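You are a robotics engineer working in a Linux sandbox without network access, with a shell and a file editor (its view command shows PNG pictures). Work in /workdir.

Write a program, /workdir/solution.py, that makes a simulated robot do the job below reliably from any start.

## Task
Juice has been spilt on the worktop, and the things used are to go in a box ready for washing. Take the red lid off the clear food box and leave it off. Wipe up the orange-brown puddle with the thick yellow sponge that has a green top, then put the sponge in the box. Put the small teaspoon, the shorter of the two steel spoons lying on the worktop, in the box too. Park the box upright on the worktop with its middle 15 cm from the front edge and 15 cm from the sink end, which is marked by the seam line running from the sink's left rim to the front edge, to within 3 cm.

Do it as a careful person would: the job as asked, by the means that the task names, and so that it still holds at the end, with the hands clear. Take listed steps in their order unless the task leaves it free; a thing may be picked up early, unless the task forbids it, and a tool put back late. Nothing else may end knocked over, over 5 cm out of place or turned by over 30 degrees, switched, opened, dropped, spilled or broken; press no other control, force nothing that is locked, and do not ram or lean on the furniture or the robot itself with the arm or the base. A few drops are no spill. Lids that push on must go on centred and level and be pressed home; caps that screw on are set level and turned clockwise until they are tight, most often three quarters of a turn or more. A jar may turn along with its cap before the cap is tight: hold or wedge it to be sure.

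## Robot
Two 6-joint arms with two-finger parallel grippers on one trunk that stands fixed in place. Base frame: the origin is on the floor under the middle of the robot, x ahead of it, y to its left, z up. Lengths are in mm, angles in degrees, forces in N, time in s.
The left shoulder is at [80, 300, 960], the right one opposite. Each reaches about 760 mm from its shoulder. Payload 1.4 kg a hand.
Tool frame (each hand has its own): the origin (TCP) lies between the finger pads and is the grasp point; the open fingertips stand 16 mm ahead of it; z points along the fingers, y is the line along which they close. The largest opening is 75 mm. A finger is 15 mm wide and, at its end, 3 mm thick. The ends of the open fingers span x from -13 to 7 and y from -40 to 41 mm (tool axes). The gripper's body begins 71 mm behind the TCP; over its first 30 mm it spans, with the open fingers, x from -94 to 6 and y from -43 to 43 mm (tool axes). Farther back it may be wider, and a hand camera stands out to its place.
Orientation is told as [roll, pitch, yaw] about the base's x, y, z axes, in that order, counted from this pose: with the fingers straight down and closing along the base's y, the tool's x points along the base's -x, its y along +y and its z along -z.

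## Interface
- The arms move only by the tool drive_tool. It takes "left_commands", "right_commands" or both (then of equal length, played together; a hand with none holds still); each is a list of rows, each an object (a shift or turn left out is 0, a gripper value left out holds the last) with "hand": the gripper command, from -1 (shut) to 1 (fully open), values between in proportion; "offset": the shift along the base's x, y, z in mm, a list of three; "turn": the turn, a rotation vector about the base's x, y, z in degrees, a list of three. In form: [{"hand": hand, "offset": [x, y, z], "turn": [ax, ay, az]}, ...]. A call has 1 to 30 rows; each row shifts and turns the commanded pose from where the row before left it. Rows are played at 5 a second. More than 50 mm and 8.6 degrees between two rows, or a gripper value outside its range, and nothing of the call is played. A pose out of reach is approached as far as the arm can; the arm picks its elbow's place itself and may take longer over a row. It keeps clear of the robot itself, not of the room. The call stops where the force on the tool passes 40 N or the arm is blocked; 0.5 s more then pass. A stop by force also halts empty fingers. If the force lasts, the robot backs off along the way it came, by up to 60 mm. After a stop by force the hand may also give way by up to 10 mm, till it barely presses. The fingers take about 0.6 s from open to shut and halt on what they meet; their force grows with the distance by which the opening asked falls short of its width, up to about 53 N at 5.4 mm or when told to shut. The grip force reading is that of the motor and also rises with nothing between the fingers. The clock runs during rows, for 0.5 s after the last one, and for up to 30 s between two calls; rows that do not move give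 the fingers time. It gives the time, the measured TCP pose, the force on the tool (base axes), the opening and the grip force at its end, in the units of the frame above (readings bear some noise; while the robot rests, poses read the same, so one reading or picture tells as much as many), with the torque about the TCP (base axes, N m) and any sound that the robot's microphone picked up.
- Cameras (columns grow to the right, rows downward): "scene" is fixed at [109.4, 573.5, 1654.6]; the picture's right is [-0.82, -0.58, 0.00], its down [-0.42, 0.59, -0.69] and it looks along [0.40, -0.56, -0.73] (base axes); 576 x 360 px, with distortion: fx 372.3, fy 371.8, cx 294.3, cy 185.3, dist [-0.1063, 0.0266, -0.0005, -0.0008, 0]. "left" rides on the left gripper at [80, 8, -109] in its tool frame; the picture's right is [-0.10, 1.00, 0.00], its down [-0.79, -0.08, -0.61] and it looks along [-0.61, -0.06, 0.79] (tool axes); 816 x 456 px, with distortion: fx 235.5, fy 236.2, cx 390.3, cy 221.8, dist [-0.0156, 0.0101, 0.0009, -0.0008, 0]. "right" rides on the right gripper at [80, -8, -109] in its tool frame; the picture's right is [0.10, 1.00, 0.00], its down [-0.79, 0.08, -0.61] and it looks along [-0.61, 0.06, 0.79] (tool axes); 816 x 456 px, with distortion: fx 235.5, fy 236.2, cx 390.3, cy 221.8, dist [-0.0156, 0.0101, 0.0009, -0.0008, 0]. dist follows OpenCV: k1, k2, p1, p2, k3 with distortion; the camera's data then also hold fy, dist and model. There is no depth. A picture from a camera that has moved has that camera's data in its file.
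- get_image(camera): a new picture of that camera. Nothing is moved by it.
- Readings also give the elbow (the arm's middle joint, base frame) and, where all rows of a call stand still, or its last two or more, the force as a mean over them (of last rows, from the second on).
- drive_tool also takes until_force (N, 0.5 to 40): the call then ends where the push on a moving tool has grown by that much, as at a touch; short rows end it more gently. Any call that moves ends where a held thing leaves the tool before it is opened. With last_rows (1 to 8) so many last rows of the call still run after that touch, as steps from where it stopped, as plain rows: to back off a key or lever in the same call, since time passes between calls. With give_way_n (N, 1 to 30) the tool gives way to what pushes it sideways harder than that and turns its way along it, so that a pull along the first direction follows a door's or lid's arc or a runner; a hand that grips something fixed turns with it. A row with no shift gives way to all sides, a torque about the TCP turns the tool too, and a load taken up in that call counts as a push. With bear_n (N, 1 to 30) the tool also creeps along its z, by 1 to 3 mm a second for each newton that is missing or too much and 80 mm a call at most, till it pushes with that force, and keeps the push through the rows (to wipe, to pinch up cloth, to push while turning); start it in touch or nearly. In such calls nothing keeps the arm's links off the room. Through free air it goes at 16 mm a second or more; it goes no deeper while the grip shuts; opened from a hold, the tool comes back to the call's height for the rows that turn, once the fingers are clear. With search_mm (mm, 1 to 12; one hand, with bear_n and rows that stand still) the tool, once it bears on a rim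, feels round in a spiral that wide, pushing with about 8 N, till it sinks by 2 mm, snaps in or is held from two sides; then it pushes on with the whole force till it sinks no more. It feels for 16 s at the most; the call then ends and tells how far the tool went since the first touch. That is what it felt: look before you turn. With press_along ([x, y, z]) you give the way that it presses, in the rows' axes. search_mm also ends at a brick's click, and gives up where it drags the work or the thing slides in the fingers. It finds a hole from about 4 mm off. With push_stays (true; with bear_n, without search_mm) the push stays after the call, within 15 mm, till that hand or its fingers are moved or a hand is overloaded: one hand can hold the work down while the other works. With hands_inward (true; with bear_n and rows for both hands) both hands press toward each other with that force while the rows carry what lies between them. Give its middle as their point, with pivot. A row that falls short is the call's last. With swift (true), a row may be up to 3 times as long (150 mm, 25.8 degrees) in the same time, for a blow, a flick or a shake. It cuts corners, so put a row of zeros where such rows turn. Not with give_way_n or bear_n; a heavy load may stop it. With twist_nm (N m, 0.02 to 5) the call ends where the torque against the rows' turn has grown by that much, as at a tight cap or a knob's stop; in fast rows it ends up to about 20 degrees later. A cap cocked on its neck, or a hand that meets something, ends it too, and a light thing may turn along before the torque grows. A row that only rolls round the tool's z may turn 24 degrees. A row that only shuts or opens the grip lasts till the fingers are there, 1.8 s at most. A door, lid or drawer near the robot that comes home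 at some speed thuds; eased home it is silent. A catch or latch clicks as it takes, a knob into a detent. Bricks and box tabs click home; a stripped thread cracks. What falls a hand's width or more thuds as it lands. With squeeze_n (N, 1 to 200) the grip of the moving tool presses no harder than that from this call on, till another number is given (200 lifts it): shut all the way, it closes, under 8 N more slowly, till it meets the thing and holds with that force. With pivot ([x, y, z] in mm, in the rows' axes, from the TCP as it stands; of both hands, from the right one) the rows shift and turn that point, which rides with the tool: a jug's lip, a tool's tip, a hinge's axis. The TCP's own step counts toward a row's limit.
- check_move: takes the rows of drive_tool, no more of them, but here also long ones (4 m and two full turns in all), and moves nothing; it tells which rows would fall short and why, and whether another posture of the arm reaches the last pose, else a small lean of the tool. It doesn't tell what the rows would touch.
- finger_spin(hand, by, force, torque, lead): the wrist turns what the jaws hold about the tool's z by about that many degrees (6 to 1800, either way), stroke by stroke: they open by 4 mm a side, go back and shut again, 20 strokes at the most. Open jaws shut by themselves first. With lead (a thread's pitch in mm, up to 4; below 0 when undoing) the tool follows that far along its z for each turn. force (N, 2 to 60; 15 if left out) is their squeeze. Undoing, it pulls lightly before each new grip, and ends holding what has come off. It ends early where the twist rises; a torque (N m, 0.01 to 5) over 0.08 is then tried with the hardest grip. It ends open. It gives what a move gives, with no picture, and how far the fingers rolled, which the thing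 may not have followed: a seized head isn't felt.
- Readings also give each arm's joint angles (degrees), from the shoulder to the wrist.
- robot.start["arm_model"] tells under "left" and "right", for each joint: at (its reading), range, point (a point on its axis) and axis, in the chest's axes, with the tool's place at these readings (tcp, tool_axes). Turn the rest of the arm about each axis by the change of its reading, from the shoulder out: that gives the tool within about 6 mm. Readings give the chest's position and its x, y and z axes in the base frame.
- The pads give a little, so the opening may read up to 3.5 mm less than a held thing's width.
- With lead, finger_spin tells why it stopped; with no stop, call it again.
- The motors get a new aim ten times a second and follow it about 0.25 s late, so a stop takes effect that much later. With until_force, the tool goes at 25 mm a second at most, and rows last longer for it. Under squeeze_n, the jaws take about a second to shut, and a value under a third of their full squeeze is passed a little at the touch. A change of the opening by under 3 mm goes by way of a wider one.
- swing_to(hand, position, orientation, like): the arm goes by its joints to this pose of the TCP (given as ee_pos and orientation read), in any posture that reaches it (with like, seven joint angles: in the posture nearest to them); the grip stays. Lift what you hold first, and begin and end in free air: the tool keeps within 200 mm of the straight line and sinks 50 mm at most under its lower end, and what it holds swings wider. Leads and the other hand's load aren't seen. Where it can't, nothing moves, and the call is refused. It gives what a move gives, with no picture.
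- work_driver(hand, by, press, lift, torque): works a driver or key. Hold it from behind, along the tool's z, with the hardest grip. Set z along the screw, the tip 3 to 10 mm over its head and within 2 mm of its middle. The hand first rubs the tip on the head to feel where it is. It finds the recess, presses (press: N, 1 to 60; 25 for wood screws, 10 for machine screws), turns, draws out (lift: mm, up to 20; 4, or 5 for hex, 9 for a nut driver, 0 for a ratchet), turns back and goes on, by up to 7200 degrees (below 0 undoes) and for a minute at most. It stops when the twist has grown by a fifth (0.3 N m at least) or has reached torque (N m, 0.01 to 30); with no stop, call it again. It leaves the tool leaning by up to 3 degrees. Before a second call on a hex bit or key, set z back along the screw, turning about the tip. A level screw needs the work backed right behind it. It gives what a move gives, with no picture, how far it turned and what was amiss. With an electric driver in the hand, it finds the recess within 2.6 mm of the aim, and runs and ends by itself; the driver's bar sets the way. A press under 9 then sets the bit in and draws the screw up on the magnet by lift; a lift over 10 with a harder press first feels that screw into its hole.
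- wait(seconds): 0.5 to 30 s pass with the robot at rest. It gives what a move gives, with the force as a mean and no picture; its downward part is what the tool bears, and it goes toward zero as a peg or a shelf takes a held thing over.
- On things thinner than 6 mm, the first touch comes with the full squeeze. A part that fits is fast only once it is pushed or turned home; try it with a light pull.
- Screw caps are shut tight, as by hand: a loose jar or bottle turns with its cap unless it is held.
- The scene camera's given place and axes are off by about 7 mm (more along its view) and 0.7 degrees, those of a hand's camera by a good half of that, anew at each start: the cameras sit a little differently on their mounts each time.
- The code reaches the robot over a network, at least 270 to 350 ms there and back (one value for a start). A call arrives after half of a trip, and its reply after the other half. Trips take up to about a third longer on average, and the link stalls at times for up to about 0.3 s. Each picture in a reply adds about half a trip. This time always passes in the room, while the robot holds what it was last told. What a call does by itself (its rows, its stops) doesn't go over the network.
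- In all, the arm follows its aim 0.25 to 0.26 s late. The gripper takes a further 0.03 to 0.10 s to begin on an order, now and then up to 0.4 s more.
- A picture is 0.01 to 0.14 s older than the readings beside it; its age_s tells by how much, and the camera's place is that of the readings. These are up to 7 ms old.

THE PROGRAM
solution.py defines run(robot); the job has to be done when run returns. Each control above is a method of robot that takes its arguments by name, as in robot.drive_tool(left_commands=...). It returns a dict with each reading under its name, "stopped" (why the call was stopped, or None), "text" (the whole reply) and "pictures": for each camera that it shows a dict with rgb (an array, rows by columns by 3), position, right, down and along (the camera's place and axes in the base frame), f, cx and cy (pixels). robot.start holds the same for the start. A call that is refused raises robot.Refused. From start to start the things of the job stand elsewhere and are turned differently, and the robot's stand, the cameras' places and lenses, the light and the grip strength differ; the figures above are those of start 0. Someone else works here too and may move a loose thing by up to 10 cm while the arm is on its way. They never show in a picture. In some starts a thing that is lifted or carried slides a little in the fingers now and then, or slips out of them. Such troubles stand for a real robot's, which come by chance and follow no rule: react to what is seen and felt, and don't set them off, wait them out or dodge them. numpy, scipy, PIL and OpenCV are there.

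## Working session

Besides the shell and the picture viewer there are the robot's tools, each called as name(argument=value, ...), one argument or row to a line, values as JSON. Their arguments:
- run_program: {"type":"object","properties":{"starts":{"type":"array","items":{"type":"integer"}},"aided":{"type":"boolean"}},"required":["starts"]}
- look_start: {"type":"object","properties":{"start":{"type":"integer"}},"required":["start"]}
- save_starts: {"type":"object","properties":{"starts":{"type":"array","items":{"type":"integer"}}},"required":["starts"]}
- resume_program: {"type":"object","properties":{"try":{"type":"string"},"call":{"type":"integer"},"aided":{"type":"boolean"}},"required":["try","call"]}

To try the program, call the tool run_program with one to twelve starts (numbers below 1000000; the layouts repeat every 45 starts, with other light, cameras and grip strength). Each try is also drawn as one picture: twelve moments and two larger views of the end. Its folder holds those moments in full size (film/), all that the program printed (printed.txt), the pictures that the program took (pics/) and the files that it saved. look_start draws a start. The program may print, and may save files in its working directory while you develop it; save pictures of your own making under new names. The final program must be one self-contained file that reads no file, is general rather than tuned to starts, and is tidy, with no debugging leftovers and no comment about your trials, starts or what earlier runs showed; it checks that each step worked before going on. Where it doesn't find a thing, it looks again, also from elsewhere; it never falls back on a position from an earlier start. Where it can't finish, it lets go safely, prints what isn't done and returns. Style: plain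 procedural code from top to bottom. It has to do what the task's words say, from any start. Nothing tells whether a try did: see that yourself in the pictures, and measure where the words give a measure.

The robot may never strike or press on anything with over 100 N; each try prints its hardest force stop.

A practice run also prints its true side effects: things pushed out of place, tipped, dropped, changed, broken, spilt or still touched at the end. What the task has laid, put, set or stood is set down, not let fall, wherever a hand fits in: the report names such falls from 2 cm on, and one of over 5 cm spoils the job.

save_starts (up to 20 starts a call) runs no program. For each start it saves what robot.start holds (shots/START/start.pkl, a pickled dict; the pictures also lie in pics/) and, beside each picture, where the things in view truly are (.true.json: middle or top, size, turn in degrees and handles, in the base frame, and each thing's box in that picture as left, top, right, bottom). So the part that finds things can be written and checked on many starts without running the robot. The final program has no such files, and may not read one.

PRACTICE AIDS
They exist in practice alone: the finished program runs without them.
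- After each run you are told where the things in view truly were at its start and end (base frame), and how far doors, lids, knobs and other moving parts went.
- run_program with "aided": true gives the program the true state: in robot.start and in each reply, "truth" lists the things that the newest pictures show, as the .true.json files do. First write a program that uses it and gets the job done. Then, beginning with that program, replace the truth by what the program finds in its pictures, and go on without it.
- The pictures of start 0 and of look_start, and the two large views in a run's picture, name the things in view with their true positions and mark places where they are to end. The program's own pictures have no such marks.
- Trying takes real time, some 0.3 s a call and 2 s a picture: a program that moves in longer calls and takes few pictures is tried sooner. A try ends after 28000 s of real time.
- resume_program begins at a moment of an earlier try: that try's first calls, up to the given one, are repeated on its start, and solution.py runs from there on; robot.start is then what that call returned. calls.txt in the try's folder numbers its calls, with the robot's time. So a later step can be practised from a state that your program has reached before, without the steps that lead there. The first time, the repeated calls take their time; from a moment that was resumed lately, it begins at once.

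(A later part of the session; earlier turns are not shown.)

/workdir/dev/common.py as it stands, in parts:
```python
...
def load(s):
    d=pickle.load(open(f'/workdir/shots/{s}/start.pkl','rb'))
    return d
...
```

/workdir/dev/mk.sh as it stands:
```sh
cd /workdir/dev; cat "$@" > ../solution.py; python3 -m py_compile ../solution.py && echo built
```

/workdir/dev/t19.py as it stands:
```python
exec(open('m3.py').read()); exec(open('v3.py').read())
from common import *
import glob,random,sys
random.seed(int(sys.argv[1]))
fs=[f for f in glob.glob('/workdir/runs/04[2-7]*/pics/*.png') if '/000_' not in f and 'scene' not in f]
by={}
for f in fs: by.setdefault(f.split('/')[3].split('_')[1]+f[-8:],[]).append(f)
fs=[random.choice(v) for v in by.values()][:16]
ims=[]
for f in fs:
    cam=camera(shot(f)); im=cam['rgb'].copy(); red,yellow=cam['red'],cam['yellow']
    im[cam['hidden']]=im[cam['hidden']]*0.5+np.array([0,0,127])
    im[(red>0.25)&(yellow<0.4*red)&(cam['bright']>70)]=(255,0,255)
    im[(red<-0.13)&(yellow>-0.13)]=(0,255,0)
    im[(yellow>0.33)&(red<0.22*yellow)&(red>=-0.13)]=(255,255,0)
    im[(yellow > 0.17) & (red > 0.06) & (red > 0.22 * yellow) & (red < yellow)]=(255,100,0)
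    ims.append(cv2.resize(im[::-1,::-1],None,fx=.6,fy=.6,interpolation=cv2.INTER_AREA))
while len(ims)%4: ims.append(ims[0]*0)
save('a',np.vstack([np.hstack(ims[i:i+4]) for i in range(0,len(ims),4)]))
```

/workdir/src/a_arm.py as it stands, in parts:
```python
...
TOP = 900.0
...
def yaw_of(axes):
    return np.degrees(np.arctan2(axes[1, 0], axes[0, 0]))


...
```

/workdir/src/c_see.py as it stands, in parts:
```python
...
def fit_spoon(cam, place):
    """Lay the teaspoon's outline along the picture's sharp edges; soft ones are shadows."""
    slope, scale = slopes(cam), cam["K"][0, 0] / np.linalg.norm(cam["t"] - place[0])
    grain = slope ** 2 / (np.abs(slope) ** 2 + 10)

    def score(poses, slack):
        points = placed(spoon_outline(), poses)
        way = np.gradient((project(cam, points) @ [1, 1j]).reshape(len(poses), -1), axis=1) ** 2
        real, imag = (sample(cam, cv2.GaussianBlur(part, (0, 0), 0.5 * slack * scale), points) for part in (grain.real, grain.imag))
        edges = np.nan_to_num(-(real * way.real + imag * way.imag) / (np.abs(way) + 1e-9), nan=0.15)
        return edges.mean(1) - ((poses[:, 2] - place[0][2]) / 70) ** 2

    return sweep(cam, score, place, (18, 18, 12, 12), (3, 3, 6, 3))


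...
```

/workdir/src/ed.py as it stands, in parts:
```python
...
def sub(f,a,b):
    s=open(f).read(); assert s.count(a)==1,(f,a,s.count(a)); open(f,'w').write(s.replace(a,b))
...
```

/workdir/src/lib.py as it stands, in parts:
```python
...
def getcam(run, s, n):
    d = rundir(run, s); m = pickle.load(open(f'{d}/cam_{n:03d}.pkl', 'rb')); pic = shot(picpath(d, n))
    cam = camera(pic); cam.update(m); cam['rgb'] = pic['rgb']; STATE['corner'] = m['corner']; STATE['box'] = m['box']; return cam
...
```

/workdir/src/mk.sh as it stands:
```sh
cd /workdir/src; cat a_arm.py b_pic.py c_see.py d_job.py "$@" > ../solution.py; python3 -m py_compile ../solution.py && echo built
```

```bash
cd /workdir/src; head -c 29000 d_job.py
```

```text
# ---------------------------------------------------------------- handling things

def close_in(side, place, track, hold, offsets, width):
    """Bring the open hand to a hold by stages, looking at each; gives the thing's place, or None if it has gone."""
    for number, offset in enumerate(offsets):
        p, axes = holding(place, hold, offset)
        if not (move(side, p, axes, 20, 2, width) if number else travel(side, p, axes, width)):
            return None
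        seen = track(look(side), place)
        if seen is None or apart(seen[0], place[0]) > (18 if number else 45):
            return None
        place = seen
    return place


def take_hold(side, place, hold, squeeze=200, width=0):
    if move(side, *holding(place, hold), 10, 2):
        STATE["held"][side] = pose(side)[0][2]
        grip(side, width, squeeze)
    return side in STATE["held"]


def release(side, width):
    grip(side, width)
    STATE["held"].pop(side, None)


def back_off(side, shift):
    p, axes = pose(side)
    move(side, p + shift, axes, 18)


def way_between(start, goal):
    """Places on the way from one upright place to another, all at the first one's height."""
    shift, swing = (goal[0] - start[0]) * [1, 1, 0], yaw_of(goal[1]) - yaw_of(start[1])
    return [(start[0] + share * shift, turn(UP, share * swing) @ start[1]) for share in (0.25, 0.5, 0.75, 1)]


def lens_clear(p, axes):
    """Whether the camera under a hand at this pose keeps off the box and the lid."""
    lens = p + axes @ LENS
    for (centre, own), top in ((STATE["box"], TOP + 60), (STATE["lid"], TOP + 25)):
        gap = np.maximum(np.abs((lens - centre) @ own)[:2] - [84, 47], 0)
        if np.hypot(*gap) < 30 and lens[2] - 30 < top:
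            return False
    return True


def fingertip(side, p, most):
    """The hold that sets the shut fingers' tip on a point, from a hand tilted as little as the reach allows."""
    for tilt in range(45, most + 1, 5):
        axes = hand_axes(bearing(side, p), tilt, 90 if side == "right" else -90)
        if reachable(side, p - 15 * axes[:, 2], axes):
            break
    return p - 15 * axes[:, 2], axes


def drag(side, place, track, spot, most, shift, swing):
    """Press a fingertip lightly on a spot of a thing, and shift and turn the thing with it."""
    p, axes = fingertip(side, place[0] + place[1] @ spot, most)
    hold = place[1].T @ (p - place[0]), place[1].T @ axes
    out = place[1].T @ heading(bearing(side, p))
    place = close_in(side, place, track, hold, (place[1].T @ UP * 70 - 40 * out, place[1].T @ UP * 22), 0)
    if place:
        tip, axes = place[0] + place[1] @ spot, holding(place, hold)[1]
        stroke = [(tip + shift * s, turn(UP, swing * s) @ axes) for s in np.linspace(0, 1, 5)]
        stroke = [(p - 15 * axes[:, 2], axes) for p, axes in stroke]
        if trace(side, stroke[:1], 10, -2 * UP):
            trace(side, stroke[1:], 10, -2 * UP)
        trace(side, [(pose(side)[0] + 30 * UP, pose(side)[1])])


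# ---------------------------------------------------------------- the lid

LID_PINCH = {edge: (np.array([-28.0, edge * 51, 0]), hand_axes(-edge * 37, 84, -90 * edge)) for edge in (1, -1)}
LID_SQUEEZE = {"left": (np.array([0, 63, 0.0]), hand_axes(-40, 75, -90)), "right": (np.array([0, -62, 6.0]), hand_axes(90, 50))}
LID_CARRY = (np.array([-40, -49, 2.0]), hand_axes(37, 80, 90))
LID_LAY = (np.array([-40, -49, 18.0]), hand_axes(37, 70, 90))
ROLL = 76


def upright(place):
    return place[0], turn(UP, yaw_of(place[1]))


def roll_wrist(lid):
    """Bring the left hand over the lid with its camera underneath, halfway between the two sideways holds."""
    travel("left", lid[0] + lid[1] @ [-63, -20, 125], hand_axes(yaw_of(lid[1]) + 30, 55))


def pinch_lid(lid, hold, squeeze=200, sway=0.7):
    """Pinch a long edge of the lid with the left hand; gives the lid's place if that worked."""
    edge, give = np.sign(hold[0][1]), (60, 60, 20, sway, sway, 30)
    p, axes = holding(upright(lid), hold, (-35, edge * 70, 60))
    if pose("left")[1][2, 1] * axes[2, 1] < -0.5:
        roll_wrist(upright(lid))
    if not travel("left", p, turn(np.cross(UP, axes[:, 2]), 19) @ axes, 54):
        return None
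    lid = track_lid(look("left"), lid, give)
    for away, rise in ((40, 8), (22, 0)):
        if lid is None or not move("left", *holding(upright(lid), hold, (-away / 2, edge * away, rise)), 30, 2):
            return None
        seen = track_lid(look("left"), lid, give)
        lid = seen if seen and apart(seen[0], lid[0]) < 22 else None
    if lid and take_hold("left", upright(lid), hold, squeeze) and 12 < opening("left") < 24:
        return upright(lid)
    return None


def leave_lid(lid, edge):
    release("left", 50)
    back_off("left", lid[1] @ [-18, edge * 32, 4])


def rolled(lid, angle):
    """The lid's place when the box is tipped to its left over its bottom edge, which slides back half the way."""
    axes = lid[1] @ turn([1, 0, 0], -angle)
    return lid[0] + (lid[1] - axes) @ [0, 36, -59] * [0.5, 0.5, 1], axes


def peel_lid(lid):
    """With the box tipped over, hold it down with the right hand while the left one pulls the lid's upper edge off."""
    tipped, yaw = rolled(lid, ROLL), yaw_of(lid[1])
    away, axes = heading(yaw + 90), hand_axes(yaw + 95, 48, 90)
    hold = np.array([0, -40, -38]) - 15 * tipped[1].T @ axes[:, 2], tipped[1].T @ axes
    offsets = [tipped[1].T @ (rise * UP - back * away) for back, rise in ((50, 70), (5, 35), (0, 14))]
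    tipped = close_in("right", tipped, track_tipped_lid, hold, offsets, 0)
    STATE["sounds"].clear()
    if tipped:
        pressing, (p, hand) = solve("right", holding(tipped, hold)[0], axes), pose("left")
        sag = np.linalg.norm(forward("right", loaded("right", pressing, -16 * UP))[0] - forward("right", pressing)[0])
        start, pulling = joints("left"), solve("left", p, turn(heading(yaw), -8) @ hand)
        if push("right", pressing, -16 * min(1.0, 113 / sag) * UP):
            for force in (4, 7, 9, 11, 13, 15):
                if not push("left", pulling, force * away) or "pop" in STATE["sounds"]:
                    break
        push("left", start, 0 * UP)
        push("right", pressing, 3 * UP)
    back_off("right", 60 * UP - 60 * away)
    rest("right")


def pop_lid(lid):
    """Snap the lid loose and leave it lying on the upright box; gives its place if that worked."""
    lid = pinch_lid(lid, LID_PINCH[-1])
    if lid is None:
        return None
    STATE["sounds"].clear()
    if trace("left", [holding(rolled(lid, angle), LID_PINCH[-1]) for angle in (10, 20, 30, 40, 50, 60, 68, ROLL)]):
        peel_lid(lid)
    trace("left", [holding(rolled(lid, angle), LID_PINCH[-1]) for angle in (68, 60, 50, 40, 30, 20, 9)], 12)
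    leave_lid(lid, -1)
    return lid if "pop" in STATE["sounds"] and "snap" not in STATE["sounds"] else None


def shift_lid(lid):
    """A pinch would catch the box's lip, so lift the loose lid between both hands and lay it askew on the rim."""
    roll_wrist(lid)
    poses = {}
    for side, sign, width, track in (("left", 1, 0, track_lid), ("right", -1, 36, track_lid_edge)):
        lid = close_in(side, upright(lid), track, LID_SQUEEZE[side], ((0, sign * 50, 50), (0, sign * 25, 5)), width)
        if lid is None:
            return None
        move(side, *holding(upright(lid), LID_SQUEEZE[side], (0, sign * 6, 0)), 15, 2)
        poses[side] = holding(upright(lid), LID_SQUEEZE[side])
    along, across = upright(lid)[1].T[:2]
    inward = {"left": -across, "right": across}
    for force, shifts in ((5, [2 * UP]), (5, [15 * UP, 32 * UP, 32 * UP - 55 * along, 10 * UP - 55 * along]), (0, [10 * UP - 55 * along])):
        steer({side: aims(side, [(p + shift, axes) for shift in shifts], force * inward[side]) for side, (p, axes) in poses.items()}, 8)
    for side in BASE:
        back_off(side, 5 * UP - 30 * inward[side])
    back_off("right", 50 * UP - 40 * across)
    return lid[0] - 55 * along + 3 * UP, upright(lid)[1]


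def lay_lid_aside(lid, room):
    """Carry the lid that lies askew to the free place; gives False if the box turns out to hang on it."""
    lid = pinch_lid(lid, LID_CARRY, 8, 6)
    if lid is None:
        return True
    p, axes = pose("left")
    move("left", p + 45 * UP, axes, 10)
    grip("left", 0)
    cam = look("left")
    if fit_box(cam, (lid[0] + 16 * UP, lid[1]), 8, 6)[0] > 0.05 + fit_box(cam, STATE["box"], 24, 12)[0]:
        trace("left", [(p, axes)], 10)
        leave_lid(lid, -1)
        return False
    end, hand = holding(room, LID_LAY)
    way = [(p + [15, 150, 45], axes), (np.r_[end[:2], TOP + 105], turn(np.cross(UP, hand[:, 2]), -8) @ hand)]
    if trace("left", way, 30) and opening("left") > 8:
        for z in (TOP + 85, TOP + 60):
            move("left", np.r_[end[:2], z], hand, 12)
        grip("left", 0, 3)
        release("left", 26)
        trace("left", [(end, hand), holding(room, LID_LAY, (-30, -25, 0))], 8)
    return True


def slide_shut_box(lid, goal):
    lid = pinch_lid(lid, LID_PINCH[1])
    if lid:
        trace("left", [holding(place, LID_PINCH[1]) for place in way_between(lid, goal)])
        leave_lid(goal, 1)
        return np.r_[goal[0][:2], lid[0][2]], goal[1]
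    return None


def take_lid_off(puddle):
    corner = STATE["corner"]
    room = find("room for the lid", "left", see_room_for_lid, corner + [105, 770, 0])
    bench = np.array([max(492, corner[0] + 107), puddle[1][:, 1].max() + 102, TOP + 59]), turn(UP, -32)
    spot, loose = bench[0] + [60, 0, 0], False
    for attempt in range(9):
        if "left" in STATE["held"]:
            release("left", 50)
        rest("right")
        lid = find("lid", "left", see_lid, spot)
        spot = lid[0]
        if lid[0][2] < TOP + 36 and slant(lid[1]) < 30:
            STATE["lid"] = lid
            return
        if loose and apart(lid[0], STATE["box"][0]) > 32:
            loose = lay_lid_aside(lid, room)
            spot = pose("left")[0] + [60, 60, 0]
            continue
        if not loose and (apart(lid[0], bench[0]) > 30 or abs(yaw_of(lid[1]) + 31) > 8):
            lid, spot = slide_shut_box(upright(lid), bench), bench[0]
        if lid and not loose:
            lid = pop_lid(upright(lid))
            loose = lid is not None
        if lid:
            STATE["box"] = lid[0] - 29 * UP, upright(lid)[1]
            lid = shift_lid(upright(lid))
        if lid:
            rest("right")
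            loose = lay_lid_aside(lid, room)
            spot = pose("left")[0] + [60, 60, 0]
    raise RuntimeError("the lid did not come off")


# ---------------------------------------------------------------- the box

def find_box(side, width=75):
    centre, axes = find("box", side, see_box, STATE["box"][0], width)
    STATE["box"] = centre, turn(UP, half_turn(yaw_of(axes)))
    return STATE["box"]


def slide_box(side, box, goal):
    """Pinch the middle of a long wall and slide the box, barely lifted, to a new place."""
    for tilt in (28, 33, 38, 43):
        hold = np.array([0, 41 if side == "left" else -41, 28.0]), hand_axes(0, tilt)
        if all(reachable(side, *holding(place, hold, (0, 0, 30))) for place in (box, goal)):
            break
    box = close_in(side, box, track_box, hold, ((-35, 0, 80), (-8, 0, 38)), 40)
    if box and take_hold(side, box, hold, 15) and opening(side) > 2.5:
        way = way_between(box, goal)
        if trace(side, [holding(place, hold, (0, 0, 2)) for place in way]):
            trace(side, [holding(way[-1], hold, (0, 0, -1))], 8)
        STATE["box"] = pose(side)[0] - pose(side)[1] @ hold[1].T @ hold[0], way[-1][1]
    release(side, 30)
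    back_off(side, 45 * UP)


def put_box(side, goal, within):
    for attempt in range(5):
        box = find_box(side)
        if apart(box[0], goal[0]) < within and abs(yaw_of(box[1]) - yaw_of(goal[1])) < 12:
            return box
        slide_box(side, box, goal)
    raise RuntimeError("the box could not be moved")


def loading_place(y):
    """A place for the box by the front edge, turned so that both hands can reach along it."""
    centre = np.array([max(STATE["corner"][0] + 105, 440), y, TOP + 30])
    return centre, turn(UP, 0.7 * bearing("right", centre) + 0.3 * bearing("left", centre))


def park_box():
    rest("left")
    for attempt in range(5):
        box = find_box("right")
        goal = STATE["corner"] + [150, 150, 30]
        if apart(box[0], goal) < 40:
            cam = peer("right", goal - [30, 70, 0], 280)
            corner, seen = see_marks(cam), track_box(cam, box)
            if corner is not None and seen:
                goal = box[0] + corner + [150, 150, 0] - seen[0]
            if apart(box[0], goal) < (10 if attempt < 3 else 20):
                return
        slide_box("right", box, (goal, turn(UP, 10)))
    raise RuntimeError("the box did not come to its place")


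# ---------------------------------------------------------------- the sponge

SPONGE_TILT = 42


def aligned(side, place):
    """The same place with its x axis pointing away from the arm."""
    azimuth = bearing(side, place[0])
    return place[0], turn(UP, azimuth + half_turn(yaw_of(place[1]) - azimuth))


def has_sponge():
    return "right" in STATE["held"] and STATE["reply"]["right_gripper_force"] > 2


def topple_sponge(sponge):
    """Push a standing sponge over onto its yellow side."""
    way = -sponge[1][:, 2] * [1, 1, 0] / np.hypot(*sponge[1][:2, 2])
    height = np.max(SPONGE @ sponge[1][2]) * UP * 0.55
    stroke = [fingertip("right", sponge[0] + height + way * d, 70) for d in (-50, 30)]
    if travel("right", *stroke[0], 0):
        trace("right", stroke[1:], 8)


def take_sponge(spot):
    for attempt in range(8):
        release("right", 75)
        sponge = find("sponge", "right", see_sponge, spot)
        spot = sponge[0]
        if slant(sponge[1]) > 25:
            topple_sponge(sponge)
            continue
        centre, axes = aligned("right", sponge)
        off = yaw_of(axes) - bearing("right", centre)
        holds = [(np.array([back, 0, 10.0]), hand_axes(-np.sign(off) * skew, SPONGE_TILT)) for back, skew in ((0, 0), (-8, 0), (-8, 8))]
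        hold = next((hold for hold in holds if reachable("right", *holding((centre, axes), hold), 20)), None)
        if hold is None or abs(off) > 55 or not lens_clear(*holding((centre, axes), hold)):
            out = heading(bearing("right", centre))
            shift = -out * np.clip(apart(centre, BASE["right"]) - 570, 25, 150)
            drag("right", (centre, axes), track_sponge, [0, -20 * np.sin(np.radians(off)), 13], 75, shift, -np.clip(off, -45, 45))
            spot = centre + shift
            continue
        sponge = close_in("right", (centre, axes), track_sponge, hold, ((-45, 0, 70), (-12, 0, 30)), 75)
        if sponge and take_hold("right", upright(sponge), hold, width=28):
            back_off("right", 50 * UP)
            if has_sponge():
                return hold
    raise RuntimeError("the sponge could not be picked up")


def wipe(points):
    """Rub the sponge over the points in overlapping strokes."""
    yaw = yaw_of(STATE["box"][1]) / 2
    local = points @ turn(UP, yaw)
    (x0, y0, _), (x1, y1, _) = local.min(0), local.max(0)
    inset = min(10, (y1 - y0) / 2)
    lanes = np.linspace(y0 + inset, y1 - inset, 1 + int(np.ceil((y1 - y0 - 2 * inset) / 28)))
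    ends = [x1 + 18, x0 - 18]
    path = [turn(UP, yaw) @ [x, y, STATE["held"]["right"]] for k, y in enumerate(lanes) for x in ends[::(-1) ** k]]
    axes = hand_axes(yaw, SPONGE_TILT)
    if travel("right", path[0] + 40 * UP, axes, height=TOP + 110):
        for p in path:
            for attempt in range(2):
                if not has_sponge() or trace("right", [(np.r_[(pose("right")[0] + p)[:2] / 2, p[2]], axes), (p, axes)], 14, -3 * UP):
                    break
    trace("right", [(pose("right")[0] + 35 * UP, axes)])


def wipe_puddle(puddle):
    """Wipe until no juice is seen; gives the hold by which the sponge is still held."""
    hold, left_over = None, [puddle[1]]
    spot = puddle[0] + [160, -30, 0]
    for attempt in range(7):
        if not has_sponge():
            hold = take_sponge(spot)
        if attempt == 0:
            left_over = see_juice(peer("right", puddle[0] + [25, 0, 0], 190, width=None), puddle[0], 90, 8) or left_over
        wipe(np.vstack(left_over))
        spot = pose("right")[0]
        left_over = see_juice(peer("right", puddle[0] + [45, 0, 0], 190, width=None), puddle[0], 90, 8)
        if not left_over:
            return hold
    raise RuntimeError("some juice is left")


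def open_in_box(box, hold):
    """Lower the sponge and open the fingers by stages as the hand rises; too deep, they would wedge between the walls."""
    for rise in range(0, 43, 7):
        trace("right", [holding(box, hold, (0, 0, rise))], 8)
        width = min(43 + 1.5 * rise, 64)
        if grip("right", width) < width - 3:
            grip("right", opening("right") - 6)
        elif width == 64:
            break
    STATE["held"].pop("right")
    back_off("right", 40 * UP)


def load_sponge(hold):
    spot = pose("right")[0]
    for attempt in range(5):
        if not has_sponge():
            hold = take_sponge(spot)
        if attempt:
            rest("right")
            find_box("left")
            rest("left")
        inside = np.array([hold[0][0], 0, 22.0]), hold[1]
        box = close_in("right", STATE["box"], track_box, inside, ((0, 0, 68), (0, 0, 45)), None)
        if box and has_sponge():
            open_in_box(box, inside)
        spot = pose("right")[0]
        if not has_sponge():
            box = find_box("right")
            if see_load(look("right"), box)[0] > 2000:
                return
    raise RuntimeError("the sponge did not go into the box")


# ---------------------------------------------------------------- the teaspoon

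def has_spoon():
    return "left" in STATE["held"] and opening("left") > 0.6


def spoon_hold(spoon):
    """A hold across the handle; shutting fingers turn the spoon their way, so the hand may stand askew to it."""
    off = half_turn(yaw_of(spoon[1]) - bearing("left", spoon[0]))
    for skew in sorted(range(-45, 46, 5), key=abs):
        azimuth = bearing("left", spoon[0]) + off + skew - yaw_of(spoon[1])
        for tilt in (33, 38, 43):
            hold = np.array([-5, 0, 18.0]), hand_axes(azimuth, tilt)
            if abs(off + skew) <= 60 and reachable("left", *holding(spoon, hold, (0, 0, 25))) and lens_clear(*holding(spoon, hold)):
                return hold
    return None


def take_spoon(spot):
    """Pick the teaspoon up; gives how far beyond its middle it is held, and the hand's tilt when it lies level."""
    for attempt in range(8):
        release("left", 75)
        spoon = find("teaspoon", "left", see_spoon, spot)
        spot, hold = spoon[0], spoon_hold(spoon)
        if hold is None:
            out = heading(bearing("left", spot))
            shift = -out * np.clip(apart(spot, BASE["left"]) - 545, 55, 140)
            lengthwise, crosswise, _ = out @ spoon[1]
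            touch = (out * (12 + 12 * abs(crosswise)) - 5 * np.cross(UP, out)) @ spoon[1] + [5 - 35 * lengthwise, 0, 2]
            drag("left", spoon, track_spoon, touch, 60, shift, 0)
            spot = spot + shift
            continue
        back = hold[1][:, 2] * [1, 1, 0]
        spoon = close_in("left", spoon, track_spoon, hold, (70 * UP - 50 * back, 28 * UP - 10 * back), 50)
        if spoon is None or not move("left", *holding(spoon, hold, 8 * UP), 10, 2):
            continue
        trace("left", [holding(spoon, hold)], 6, -1.5 * UP)
        STATE["held"]["left"] = pose("left")[0][2]
        grip("left", 0, 20)
        p, axes = pose("left")
        trace("left", [(p + 40 * UP, axes)])
        if has_spoon():
            return hold[0][0] * np.sign(hold[1][0, 2]), slant(axes)
    raise RuntimeError("the teaspoon could not be picked up")


def dipped(grasp, angle, x, z):
    """The hold that has the teaspoon's near end at x and z in the box, and its far end raised."""
    return np.array([x, 0, z]) + turn([0, 1, 0], -angle) @ [62 + grasp[0], 0, 5], hand_axes(0, grasp[1] + angle)


def load_spoon():
    """Dip the teaspoon's near end into the box and draw it against the wall, so that the far end clears the rim."""
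    spot = STATE["corner"] + [290, 490, 0]
    for attempt in range(5):
        if not has_spoon():
            grasp = take_spoon(spot)
        box = close_in("left", find_box("left", None), track_box, dipped(grasp, 18, -48, 17), ((0, 0, 55), (0, 0, 28)), None)
        if box and has_spoon():
            stages = ((18, -48, 17), (18, -66, 15), (18, -88, 15), (6, -87, 16))
            trace("left", [holding(box, dipped(grasp, *stage)) for stage in stages], 6)
            release("left", 16)
            back_off("left", 60 * UP)
        if not has_spoon():
            box = find_box("left")
            if see_load(look("left"), box)[1] > 300:
                return
    raise RuntimeError("the teaspoon did not go into the box")


# ---------------------------------------------------------------- the job

def wake_up(robot):
    STATE.update(robot=robot, reply=robot.start)
    STATE["twist"]["scene"] = np.eye(3)
    for side in BASE:
        STATE["twist"][side], STATE["aim"][side] = np.eye(3), joints(side)
        STATE["mount"][side] = mount_error(camera(robot.start["pictures"][side]), *read_pose(side))
    for side in BASE:
        p, axes = pose(side)
        if p[2] < CLEAR - 30:
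            move(side, np.r_[p[:2], CLEAR - 10], turn(np.cross(UP, heading(joints(side)[0])), -10) @ axes)


def let_go():
    """Lower what is held to the height that it was taken from, open the fingers and lift the hands clear."""
    for side, z in list(STATE["held"].items()):
        p, axes = pose(side)
        trace(side, [(np.r_[p[:2], z], axes)], 10)
        release(side, min(75, opening(side) + 40))
    for side in BASE:
        rest(side)


def run(robot):
    to_do = ["take the lid off", "wipe up the puddle", "put the sponge in the box", "put the teaspoon in the box", "park the box"]
    try:
        wake_up(robot)
        STATE["corner"] = find("seam", "right", see_marks, np.array([400.0, -230.0]))
        puddle = find("puddle", "right", see_puddle, STATE["corner"] + [170, 170, 0])
        take_lid_off(puddle)
        to_do.pop(0)
        put_box("left", loading_place(puddle[1][:, 1].max() + 110), 20)
        rest("left")
        hold = wipe_puddle(puddle)
        to_do.pop(0)
        load_sponge(hold)
        to_do.pop(0)
        rest("right")
        load_spoon()
        to_do.pop(0)
        park_box()
        to_do.pop(0)
    except (RuntimeError, robot.Refused) as trouble:
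        print("Stopped:", trouble)
        print("Not done:", "; ".join(to_do))
    let_go()
```

```bash
cd /workdir/src; tail -c +29001 d_job.py; echo ------; cat sm.py lg.sh sh.py ed.py lib.py sp.py; cat t18.py; ls /workdir /workdir/runs 2>/dev/null | tail -30
```

```text
------
import sys,re,glob,json,numpy as np,collections
# sm.py run : compact anomalies per start
for d in sorted(glob.glob(f'/workdir/runs/{int(sys.argv[1]):03d}_start*'),key=lambda d:int(d.split('start')[-1])):
    L=[re.sub(r' +',' ',l.strip()) for l in open(d+'/log.txt')]; ev=[]; cnt=collections.Counter(); sc=''
    for l in L:
        n=l.split()[0]; m=re.search(r'> (\w+)\(',l)
        if m and '->' not in l: cnt[m.group(1)]+=1
        if ' score ' in l: sc=l.split()[-1][1:]; continue
        m=re.search(r'(see|track)_(\w+) -> None',l)
        if m and m.group(2)!='marks': ev.append(f'{n}:{m.group(1)[0]}-{m.group(2)}{sc}')
        if '!!' in l and 'heard: pop' not in l: ev.append(n+':'+re.sub(r'stopped in row \d+ ','',l.split('] ')[1])[:48])
        sc=''
    norm=dict(pinch_lid=3,slide_box=2); extra=[f'{k}x{v}' for k,v in cnt.items() if v>norm.get(k,1) or k in('drag','topple_sponge')]
    print(d.split('start')[-1],L[-1].split()[1]+'s',' '.join(extra),'|',' '.join(ev)[:int(sys.argv[2]) if len(sys.argv)>2 else 330])
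# lg.sh run start from to keep
python3 - "$@" <<'P'
import sys,re,glob
a=sys.argv[1:]+['']*5
lo,hi=int(a[2] or 0),int(a[3] or 9999); last={}; s=''
for l in open(glob.glob(f'/workdir/runs/{int(a[0]):03d}_start{a[1]}/log.txt')[0]):
    n=int(l.split()[0]); l=re.sub(r' +',' ',l.strip()).replace(', ',',')
    if ' score ' in l: s=' s'+l.split()[-1][1:]; continue
    if ' look ' in l:
        def f(m):
            t=re.sub(r' y t$| t0$','',m.group(0).replace('.0','')); k=t[:3]
            if last.get(k)==t: return ''
            last[k]=t; return t
        l=re.sub(r'(lid|food |spong|teasp)\[.*?\] y\S* t\S*',f,l); l=re.sub(' +',' ',l)
        pend=l.strip()
        if lo<=n<=hi: print(('\n' if 1 else '')+pend,end='')
        continue
    if lo<=n<=hi:
        if re.match(r'\d+ \d+ (see|track)_',l): print(' |',re.sub(r'^\d+ \d+ (see_|track_)','',l).replace(' -> ','=').replace(' s0)',')')+s,end='')
        else: print('\n'+l[:110],end='')
    s=''
print()
P
import sys,glob,cv2,numpy as np
# sh.py run start calls cols scale
d=sorted(glob.glob(f'/workdir/runs/{int(sys.argv[1]):03d}_start{sys.argv[2]}'))[-1]
cams=sorted(glob.glob(f'{d}/cam_*.pkl')); pics=[p for p in sorted(glob.glob(f'{d}/pics/*.png')) if '/000_' not in p]
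pics=pics[len(pics)-len(cams):]
ns=[int(c[-7:-4]) for c in cams]; want=[]
for w in sys.argv[3].split(','):
    a,b=map(int,(w.split('-')*2)[:2]); want+=[n for n in ns if a<=n<=b]
cols=int(sys.argv[4]); sc=float(sys.argv[5]); ims=[]
for n in want:
    f=pics[ns.index(n)]; im=cv2.imread(f)
    if 'scene' not in f: im=im[::-1,::-1]
    else: im=cv2.copyMakeBorder(cv2.resize(im,(730,456)),0,0,43,43,cv2.BORDER_CONSTANT)
    if len(sys.argv)>6: x0,y0,x1,y1=map(int,sys.argv[6:10]); im=im[y0:y1,x0:x1]
    im=cv2.resize(im,None,fx=sc,fy=sc,interpolation=cv2.INTER_CUBIC if sc>1 else cv2.INTER_AREA).copy(); cv2.putText(im,'%d %s'%(n,f.split('_')[-1][:-4]),(3,14),0,.5,(255,0,0),1); ims.append(im)
while len(ims)%cols: ims.append(ims[0]*0)
cv2.imwrite('/workdir/v/a.png',np.vstack([np.hstack(ims[i:i+cols]) for i in range(0,len(ims),cols)])); print(len(want))
import re
def sub(f,a,b):
    s=open(f).read(); assert s.count(a)==1,(f,a,s.count(a)); open(f,'w').write(s.replace(a,b))
def fn(f,name,text):
    """replace a top-level function"""
    s=open(f).read(); m=re.search(r'^def %s\(.*?(?=^\n\n\S|\Z)'%name,s,re.M|re.S); assert m,name
    t=text.strip('\n')+'\n' if text.strip() else ''
    open(f,'w').write(s[:m.start()]+t+s[m.end()+(0 if t else 2):])
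import pickle, json, glob, sys, time
for _f in 'a_arm b_pic c_see d_job'.split(): exec(compile(open(f'/workdir/src/{_f}.py').read(), _f + '.py', 'exec'))
exec(open('/workdir/dev/common.py').read())
np.set_printoptions(precision=1, suppress=True, linewidth=200)
for _s in (*BASE, 'scene'): STATE['twist'][_s] = np.eye(3)
def rundir(run, s): return sorted(glob.glob(f'/workdir/runs/{int(run):03d}_start{s}'))[-1]
def picpath(d, n):
    cams = sorted(glob.glob(f'{d}/cam_*.pkl')); pics = [p for p in sorted(glob.glob(f'{d}/pics/*.png')) if '/000_' not in p]
    return pics[len(pics) - len(cams) + cams.index(f'{d}/cam_{n:03d}.pkl')]
def getcam(run, s, n):
    d = rundir(run, s); m = pickle.load(open(f'{d}/cam_{n:03d}.pkl', 'rb')); pic = shot(picpath(d, n))
    cam = camera(pic); cam.update(m); cam['rgb'] = pic['rgb']; STATE['corner'] = m['corner']; STATE['box'] = m['box']; return cam
def draw(im, cam, pts, colour=(255, 0, 255), k=1):
    for p in project(cam, pts): cv2.circle(im, tuple(int(round(x * k)) for x in p), 1, colour, -1)
exec(open('lib.py').read())
def spoon_cases(runs):
    out=[]
    for r in runs:
        for d in sorted(glob.glob(f'/workdir/runs/{r:03d}_start*')):
            s=int(d.split('start')[-1]); on=False
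            for l in open(d+'/log.txt'):
                m=re.match(r'\s*(\d+).*(see|track)_spoon -> (None|\(\[(.*?)\] y(\S+))',l)
                if m: out.append((r,s,int(m[1]),m[2],None if m[3]=='None' else (np.array(eval(m[4]),float),turn(UP,float(m[5])))))
    return out
def crop(cam,c,k=3,w=110,h=80,marks=()):
    u,v=project(cam,c)[0]; im=cv2.resize(cam['rgb'],None,fx=k,fy=k,interpolation=cv2.INTER_CUBIC)
    for pts,col in marks:
        for p in project(cam,pts): cv2.circle(im,tuple(int(round((x+.5)*k-.5)) for x in p),1,col,-1)
    return cv2.getRectSubPix(im,(2*w*k,2*h*k),(float(np.clip(u,0,800)*k),float(np.clip(v,0,450)*k)))[::-1,::-1].copy()
def sheet(ims,cols):
    while len(ims)%cols: ims.append(ims[0]*0)
    save('a',np.vstack([np.hstack(ims[i:i+cols]) for i in range(0,len(ims),cols)]))
exec(open('sp.py').read())
D=pickle.load(open('/tmp/spoon.pkl','rb')); ims=[]
for i,(r,s,n,k,p,T,zc) in enumerate(D):
    if k!='see' or p is not None or (r,s)==(50,2) or (s==55 and n>232): continue
    cam=getcam(r,s,n); c=np.array(T['centre'],float)
    grid = overhead(STATE["corner"][0] + np.arange(10, 540, 1.5), STATE["corner"][1] + np.arange(15, 850, 1.5), TOP + 6)
    field = sample(cam, glitter(cam), grid); unseen = morph(np.isnan(field), cv2.MORPH_DILATE, 5); out=''
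    for limit in (0.3,0.45, 0.7):
        P=[q for q in patches(morph(field > limit, cv2.MORPH_CLOSE, 5), 200) if np.linalg.norm((grid[q]-c)[:,:2],axis=1).min()<35]
        if not P: out+=' | none'; continue
        patch=P[0]; points = grid[patch]
        along, across = np.linalg.svd(points - points.mean(0), full_matrices=False)[2][:2] @ (points - points.mean(0)).T
        along *= np.sign(-along.max() - along.min())
        tip, tail, share = points[along.argmax()], points[along.argmin()], (along - along.min()) / np.ptp(along)
        length = np.ptp(along) * (1 - 6 / max(np.linalg.norm(np.subtract(*project(cam, [tip, tail]))), 7))
        thick, thin = (np.sum(np.abs(share - part) < 0.1) * 2.25 / (0.2 * np.ptp(along)) for part in (0.83, 0.17))
        out+=' | L%.0f A%.0f T%.0f t%.0f %s'%(length,np.ptp(across),thick,thin,'U' if (patch&unseen).any() else '')
    print(r,s,n,out)
    i0,j0=((c-grid[0,0])[:2]/1.5).astype(int); im=cv2.getRectSubPix((np.nan_to_num(field,nan=.25)*255).astype(np.uint8),(130,170),(float(j0),float(i0)))[::-1,::-1]
    im=cv2.cvtColor(cv2.resize(im,None,fx=1.4,fy=1.4),cv2.COLOR_GRAY2RGB); cv2.putText(im,f'{r} {s} {n}',(3,14),0,.5,(255,0,0),1); ims.append(im)
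sheet(ims,8)
051_start35
051_start41
051_start5
051_start6
051_start8
052_start3
052_start52
052_start54
052_start55
052_start56
052_start58
052_start59
052_start60
052_start61
052_start69
052_start73
052_start76
053_start76
054_start11
054_start15
054_start23
054_start24
054_start25
054_start33
054_start37
054_start55
054_start6
054_start7
054_start76
054_start8
```

```bash
cd /workdir/src; cat t14.py t15.py t19.py; cat /tmp/exp.py; sh lg.sh 54 11
```

```text
exec(open('sp.py').read())
C=spoon_cases([50,51,52,53,54]); D=[]
for r,s,n,k,p in C:
    d=rundir(r,s); m=pickle.load(open(d+f'/cam_{n:03d}.pkl','rb')); T=m['truth'].get('teaspoon')
    if m['name']!='left': continue
    L=open(d+'/log.txt').read().split('\n'); zc=None
    if not T:
        for q in sorted(glob.glob(d+'/cam_*.pkl'),key=lambda q:abs(int(q[-7:-4])-n-.1))[:6]:
            t=pickle.load(open(q,'rb'))['truth'].get('teaspoon')
            if t and p is not None and apart(t['centre'],p[0])<30: T=t; break
    if not T: continue
    for l in L:
        g=re.match(r'\s*(\d+).*grip left 0 -> (\S+) f\S+ at \[(.*)\]',l)
        if g and 0<int(g[1])-n<=6 and float(g[2])>0.6 and k=='track': zc=eval(g[3])[2]-16
    D.append((r,s,n,k,p,T,zc))
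pickle.dump(D,open('/tmp/spoon.pkl','wb')); print(len(D),sum(d[6] is not None for d in D),sum(d[4] is None for d in D))
exec(open('sp.py').read())
D=pickle.load(open('/tmp/spoon.pkl','rb'))
old_fit=fit_spoon
exec(open('/tmp/newfit.py').read())
rng=np.random.default_rng(0); R=[]; ims=[]
for r,s,n,k,p,T,zc in D:
    if p is None or (k=='see' and n%3) or (s==76 and n>215): continue
    cam=getcam(r,s,n); c=np.array(T['centre']); ray=p[0]+[0,0,7]-cam['t']
    seed=cam['t']+ray*(911-cam['t'][2])/ray[2]-[0,0,7]+np.r_[rng.normal(0,5,2),0]
    t0=time.time(); sc,q=fit_spoon(cam,(seed,turn(UP,T['yaw']+rng.normal(0,4))),15,15); dt=time.time()-t0
    dy=lambda a:(yaw_of(a[1])-T['yaw']+180)%360-180
    R.append((dy(p),dy(q),p[0][2],q[0][2],np.nan if zc is None else zc,sc,dt,k=='see'))
    if abs(dy(q))>5 or (zc and abs(q[0][2]-zc)>8) or sc<LOW:
        im=crop(cam,q[0],2,95,75,[(SPOON[::2]@q[1].T+q[0],(255,0,255))]); cv2.putText(im,f'{r} {s} {n} dy{dy(q):.0f} z{q[0][2]:.0f}/{zc} s{sc:.2f}',(3,14),0,.5,(255,0,0),1); ims.append(im)
R=np.array(R); print(len(R),len(ims),'time',R[:,6].mean())
for nm,i in (('old',0),('new',1)):
    e=(R[:,2+i]-R[:,4]); e=e[~np.isnan(e)]
    print(nm,'yaw',np.percentile(abs(R[:,i]),[50,80,95]),'z-contact mean %.1f sd %.1f'%(e.mean(),e.std()),'z',np.percentile(R[:,2+i],[5,50,95]))
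print('score',np.percentile(R[:,5],[1,5,25,50,95]).round(2).tolist())
if ims: sheet(ims[:12],4)
exec(open('sp.py').read())
ALL=pickle.load(open('/tmp/all.pkl','rb')); ims=[]
for r,s,n,ok,sc,pl,f,T,corner in ALL:
    if (not ok and sc>0.55 and 120<f[0]<168) or (ok and f[0]>166):
        cam=getcam(r,s,n); im=crop(cam,pl[0],1,120,85,[(spoon_outline()[::4]@pl[1].T+pl[0],(255,0,255))]); cv2.putText(im,f'{s} {n} {ok} {sc:.2f} L{f[0]:.0f}',(3,14),0,.45,(255,0,0),1); ims.append((ok,im))
print(len(ims)); sheet([i for o,i in sorted(ims,key=lambda x:x[0])][:30],6)

def run(robot):
    robot = _Counted(robot)
    wake_up(robot)
    STATE["corner"] = find("seam", "right", see_marks, np.array([400.0, -230.0]))
    rest("right")
    lid = find("lid", "left", see_lid, STATE["corner"] + [220, 320, 0])
    goal = np.array([STATE["corner"][0] + 115, lid[0][1] - 70, TOP + 59]), turn(UP, -25)
    slide_shut_box(upright(lid), goal)
    STATE["box"] = goal[0] - 29 * UP, goal[1]; STATE["lid"] = STATE["corner"] + [115, 810, 13], np.eye(3)
    rest("left")
    try: take_spoon(STATE["corner"] + [290, 490, 0])
    except RuntimeError as e: print(e)
    look("left")

4 5 look right [389,-233,1028] lid[570,0,959] y0 food [570,0,930] y0 spong[645,-168,916] teasp[678,170,907] y-165 | marks=[341,-322,900]
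7 10 look left [462,55,1065] | lid=([573,6,951] y-0) s.99
7 10 > slide_shut_box(([573,6,951] y-0 s0),([456,-64,959] y-25 s0))
7 10 > pinch_lid(([573,6,951] y-0 s0),([-28,51,0] y-127 s84))
10 15 look left [511,127,1012] | lid=([581,1,950] y-1) s.97
12 17 look left [535,94,957] | lid=([583,-2,948] y0 s1) s.95
15 20 look left [543,70,949] | lid=([585,-4,947] y-1 s1) s.97
18 25 grip left 0 -> 15.6 f56.3 at [560,45,951]
18 25 pinch_lid -> ([585,-4,947] y-1 s0)
20 30 grip left 50 -> 49.6 f0.0 at [454,-6,952]
21 31 slide_shut_box -> ([456,-64,947] y-25 s0)
23 36 > take_spoon([631,168,900])
24 38 grip left 75 -> 74.8 f0.2 at [394,409,1093]
26 40 look left [477,205,1076] lid[445,-65,959] y-21 food [445,-65,930] y-21 | box=([487,-78,933] y-38) s.16 | spoon=([682,170,891] y-165) s.55 | spoon=([682,170,891] y-165)
26 40 spoon_hold -> None
26 40 > drag(left,([682,170,891] y-165 s0),track_spoon,[23,12,2],60,[-89,18,0],0)
29 46 look left [613,164,974] | spoon=([688,172,889] y-165) s.49
32 49 look left [660,156,925] | spoon=([685,172,890] y-164) s.32
36 59 grip left 75 -> 75.1 f0.0 at [576,175,939]
39 64 look left [482,213,1069] teasp[591,190,907] y-163 t13 | box=None s.14 | spoon=([591,192,897] y-160) s.51 | spoon=([591,192,897] y-160)
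39 64 spoon_hold -> ([-5,0,18] y-0 s38)
42 68 look left [567,183,986] | spoon=([621,193,885] y-161) s.33
45 71 look left [621,192,931] | spoon=([618,202,878] y-162) s.44
49 80 grip left 0 -> 7.1 f22.9 at [628,207,908]
50 82 take_spoon -> [5.00,40.19]
51 82 look left [629,210,925] teasp[596,199,922] y-162 t2
```

```bash
cd /workdir/src; python3 - <<'P'
from ed import *
sub('c_see.py','return edges.mean(1) - ((poses[:, 2] - place[0][2]) / 70) ** 2','return edges.mean(1) - ((poses[:, 2] - TOP) / 70) ** 2')
sub('c_see.py','(18, 18, 12, 12), (3, 3, 6, 3))','(27, 27, 12, 12), (3, 3, 6, 3))')
P
cat > t20.py <<'P'
exec(open('sp.py').read())
D=pickle.load(open('/tmp/spoon.pkl','rb')); R=[]; ims=[]; prev=None
for r,s,n,k,p,T,zc in D:
    if r==54 and k=='track' and prev and prev[0]==s and prev[2] is not None and n-prev[1]<=4 and n!=prev[1]:
        cam=getcam(r,s,n); t0=time.time(); sc,q=fit_spoon(cam,prev[2]); dt=time.time()-t0
        print(s,n,'old',None if p is None else p[0].round(),'new',q[0].round(),'%.0f/%.0f'%(yaw_of(q[1]),T['yaw']),'zc',zc,'s%.2f t%.1f'%(sc,dt),T.get('tilt'))
        p=q
    prev=(s,n,p)
P
python3 t20.py | cut -c1-130
```

```text
11 29 old [688. 172. 889.] new [678. 168. 899.] -166/-165 zc None s0.46 t0.2 0
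11 32 old [685. 172. 890.] new [685. 172. 891.] -163/-165 zc None s0.29 t0.2 0
11 42 old [621. 193. 885.] new [609. 193. 904.] -162/-163 zc None s0.37 t0.2 13
11 45 old [618. 202. 878.] new [602. 195. 892.] -161/-163 zc 892 s0.36 t0.2 13
15 29 old [686. 151. 918.] new [711. 157. 904.] -1/0 zc None s0.43 t0.2 0
15 32 old [681. 150. 921.] new [705. 163. 901.] 0/0 zc None s0.46 t0.2 0
15 42 old [620. 176. 895.] new [606. 176. 898.] 1/-1 zc None s0.41 t0.2 13
15 45 old [615. 181. 901.] new [613. 181. 902.] 2/-1 zc 914 s0.39 t0.2 13
23 27 old [709. 277. 900.] new [710. 278. 899.] 50/50 zc None s0.51 t0.2 0
23 30 old [712. 280. 886.] new [712. 280. 885.] 49/50 zc None s0.49 t0.2 0
23 40 old [610. 285. 897.] new [609. 284. 898.] 51/50 zc None s0.52 t0.2 13
23 43 old [631. 309. 893.] new [612. 286. 900.] 51/50 zc None s0.42 t0.2 13
23 47 old [614. 285. 901.] new [619. 286. 899.] 49/50 zc None s0.65 t0.2 13
23 50 old [609. 283. 899.] new [608. 282. 900.] 52/50 zc None s0.51 t0.2 13
23 53 old [614. 289. 898.] new [615. 289. 897.] 49/50 zc 899 s0.43 t0.2 13
24 27 old [696. 277. 897.] new [697. 277. 896.] -116/-115 zc None s0.53 t0.2 0
24 30 old [690. 284. 902.] new [690. 284. 902.] -111/-115 zc None s0.32 t0.2 0
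24 40 old [612. 275. 911.] new [623. 283. 894.] -117/-113 zc 908 s0.43 t0.2 18
24 43 old [610. 276. 906.] new [618. 287. 890.] -116/-113 zc 908 s0.41 t0.2 18
25 28 old [708. 131. 895.] new [708. 131. 895.] -44/-46 zc None s0.43 t0.2 0
25 31 old [694. 132. 903.] new [694. 132. 903.] -45/-46 zc None s0.59 t0.2 0
25 43 old [677. 127. 893.] new [676. 123. 898.] -25/-26 zc None s0.38 t0.2 13
25 45 old [675. 126. 897.] new [674. 122. 901.] -25/-26 zc None s0.39 t0.2 13
25 55 old [663. 116. 911.] new [673. 119. 899.] -17/-19 zc None s0.37 t0.2 13
25 57 old [669. 114. 904.] new [687. 116. 895.] -20/-19 zc None s0.39 t0.2 13
25 67 old [602. 136. 901.] new [603. 136. 901.] -19/-19 zc None s0.53 t0.2 0
25 70 old [601. 136. 904.] new [601. 136. 904.] -18/-19 zc 905 s0.47 t0.2 0
33 29 old [686. 207. 907.] new [686. 207. 906.] -68/-73 zc None s0.55 t0.2 0
33 32 old [678. 203. 914.] new [682. 206. 910.] -71/-73 zc None s0.70 t0.2 0
33 42 old [599. 207. 907.] new [599. 207. 907.] -75/-71 zc None s0.54 t0.2 18
33 50 old [594. 206. 900.] new [594. 206. 900.] -74/-71 zc None s0.55 t0.2 18
33 53 old [593. 202. 901.] new [594. 201. 901.] -73/-71 zc 906 s0.48 t0.2 18
37 29 old None new [767. 158. 903.] 38/24 zc None s0.13 t0.2 0
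37 33 old [757. 173. 894.] new [757. 170. 894.] 22/24 zc None s0.47 t0.2 0
37 36 old [763. 165. 889.] new [759. 163. 892.] 25/24 zc None s0.43 t0.2 0
37 39 old [772. 171. 879.] new [761. 162. 893.] 26/24 zc None s0.38 t0.2 0
37 49 old [649. 200. 893.] new [641. 197. 897.] 24/24 zc None s0.37 t0.2 0
37 52 old [635. 200. 893.] new [635. 200. 893.] 24/24 zc 892 s0.49 t0.2 0
55 28 old [696. 224. 896.] new [695. 224. 897.] -18/-19 zc None s0.50 t0.2 0
55 31 old [700. 223. 892.] new [700. 223. 892.] -18/-19 zc None s0.46 t0.2 0
55 41 old [694. 227. 891.] new [694. 227. 891.] -19/-19 zc None s0.57 t0.2 18
55 44 old [695. 227. 891.] new [695. 227. 891.] -19/-19 zc None s0.56 t0.2 18
55 54 old [602. 238. 894.] new [601. 238. 895.] -18/-17 zc 895 s0.50 t0.2 5
55 57 old [600. 237. 893.] new [600. 237. 893.] -18/-17 zc 895 s0.41 t0.2 5
6 28 old [694. 150. 900.] new [695. 151. 899.] 71/72 zc None s0.53 t0.2 0
6 31 old [702. 147. 890.] new [702. 147. 890.] 74/72 zc None s0.31 t0.2 0
6 41 old [609. 156. 897.] new [610. 156. 897.] 93/95 zc 901 s0.53 t0.2 13
6 43 old [611. 158. 901.] new [611. 158. 900.] 95/95 zc 901 s0.58 t0.2 13
7 25 old [686. 158. 900.] new [681. 161. 903.] -76/-77 zc None s0.52 t0.2 0
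7 28 old [687. 162. 896.] new [687. 162. 897.] -77/-77 zc None s0.62 t0.2 0
7 38 old [617. 159. 901.] new [616. 159. 901.] -46/-46 zc None s0.55 t0.2 0
7 41 old [618. 156. 900.] new [618. 156. 900.] -46/-46 zc 904 s0.50 t0.2 0
76 28 old [678. 253. 897.] new [677. 252. 898.] -74/-75 zc None s0.44 t0.2 0
76 31 old [680. 251. 893.] new [680. 251. 893.] -73/-75 zc None s0.62 t0.2 0
76 41 old [606. 251. 903.] new [604. 254. 904.] -74/-72 zc None s0.50 t0.2 18
76 44 old [606. 249. 900.] new [606. 249. 900.] -72/-72 zc 900 s0.50 t0.2 18
76 56 old [597. 246. 893.] new [597. 246. 894.] -66/-63 zc None s0.55 t0.2 18
76 59 old [594. 247. 898.] new [594. 252. 903.] -65/-63 zc 900 s0.47 t0.2 18
8 28 old [730. 249. 906.] new [733. 251. 903.] 107/109 zc None s0.39 t0.2 0
8 31 old None new [766. 276. 900.] 100/109 zc None s0.23 t0.2 1
8 35 old [690. 241. 904.] new [774. 282. 901.] 100/103 zc None s0.07 t0.2 13
8 38 old [686. 247. 907.] new [687. 251. 903.] 101/103 zc None s0.54 t0.2 13
8 41 old [683. 245. 904.] new [689. 245. 897.] 105/103 zc None s0.48 t0.2 13
8 51 old [620. 240. 901.] new [621. 238. 899.] 122/120 zc None s0.49 t0.2 13
8 54 old [621. 224. 898.] new [621. 223. 898.] 122/120 zc 907 s0.38 t0.2 13
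```

```bash
cd /workdir/src; sh mk.sh z_dbg.py
```

```text
built
```

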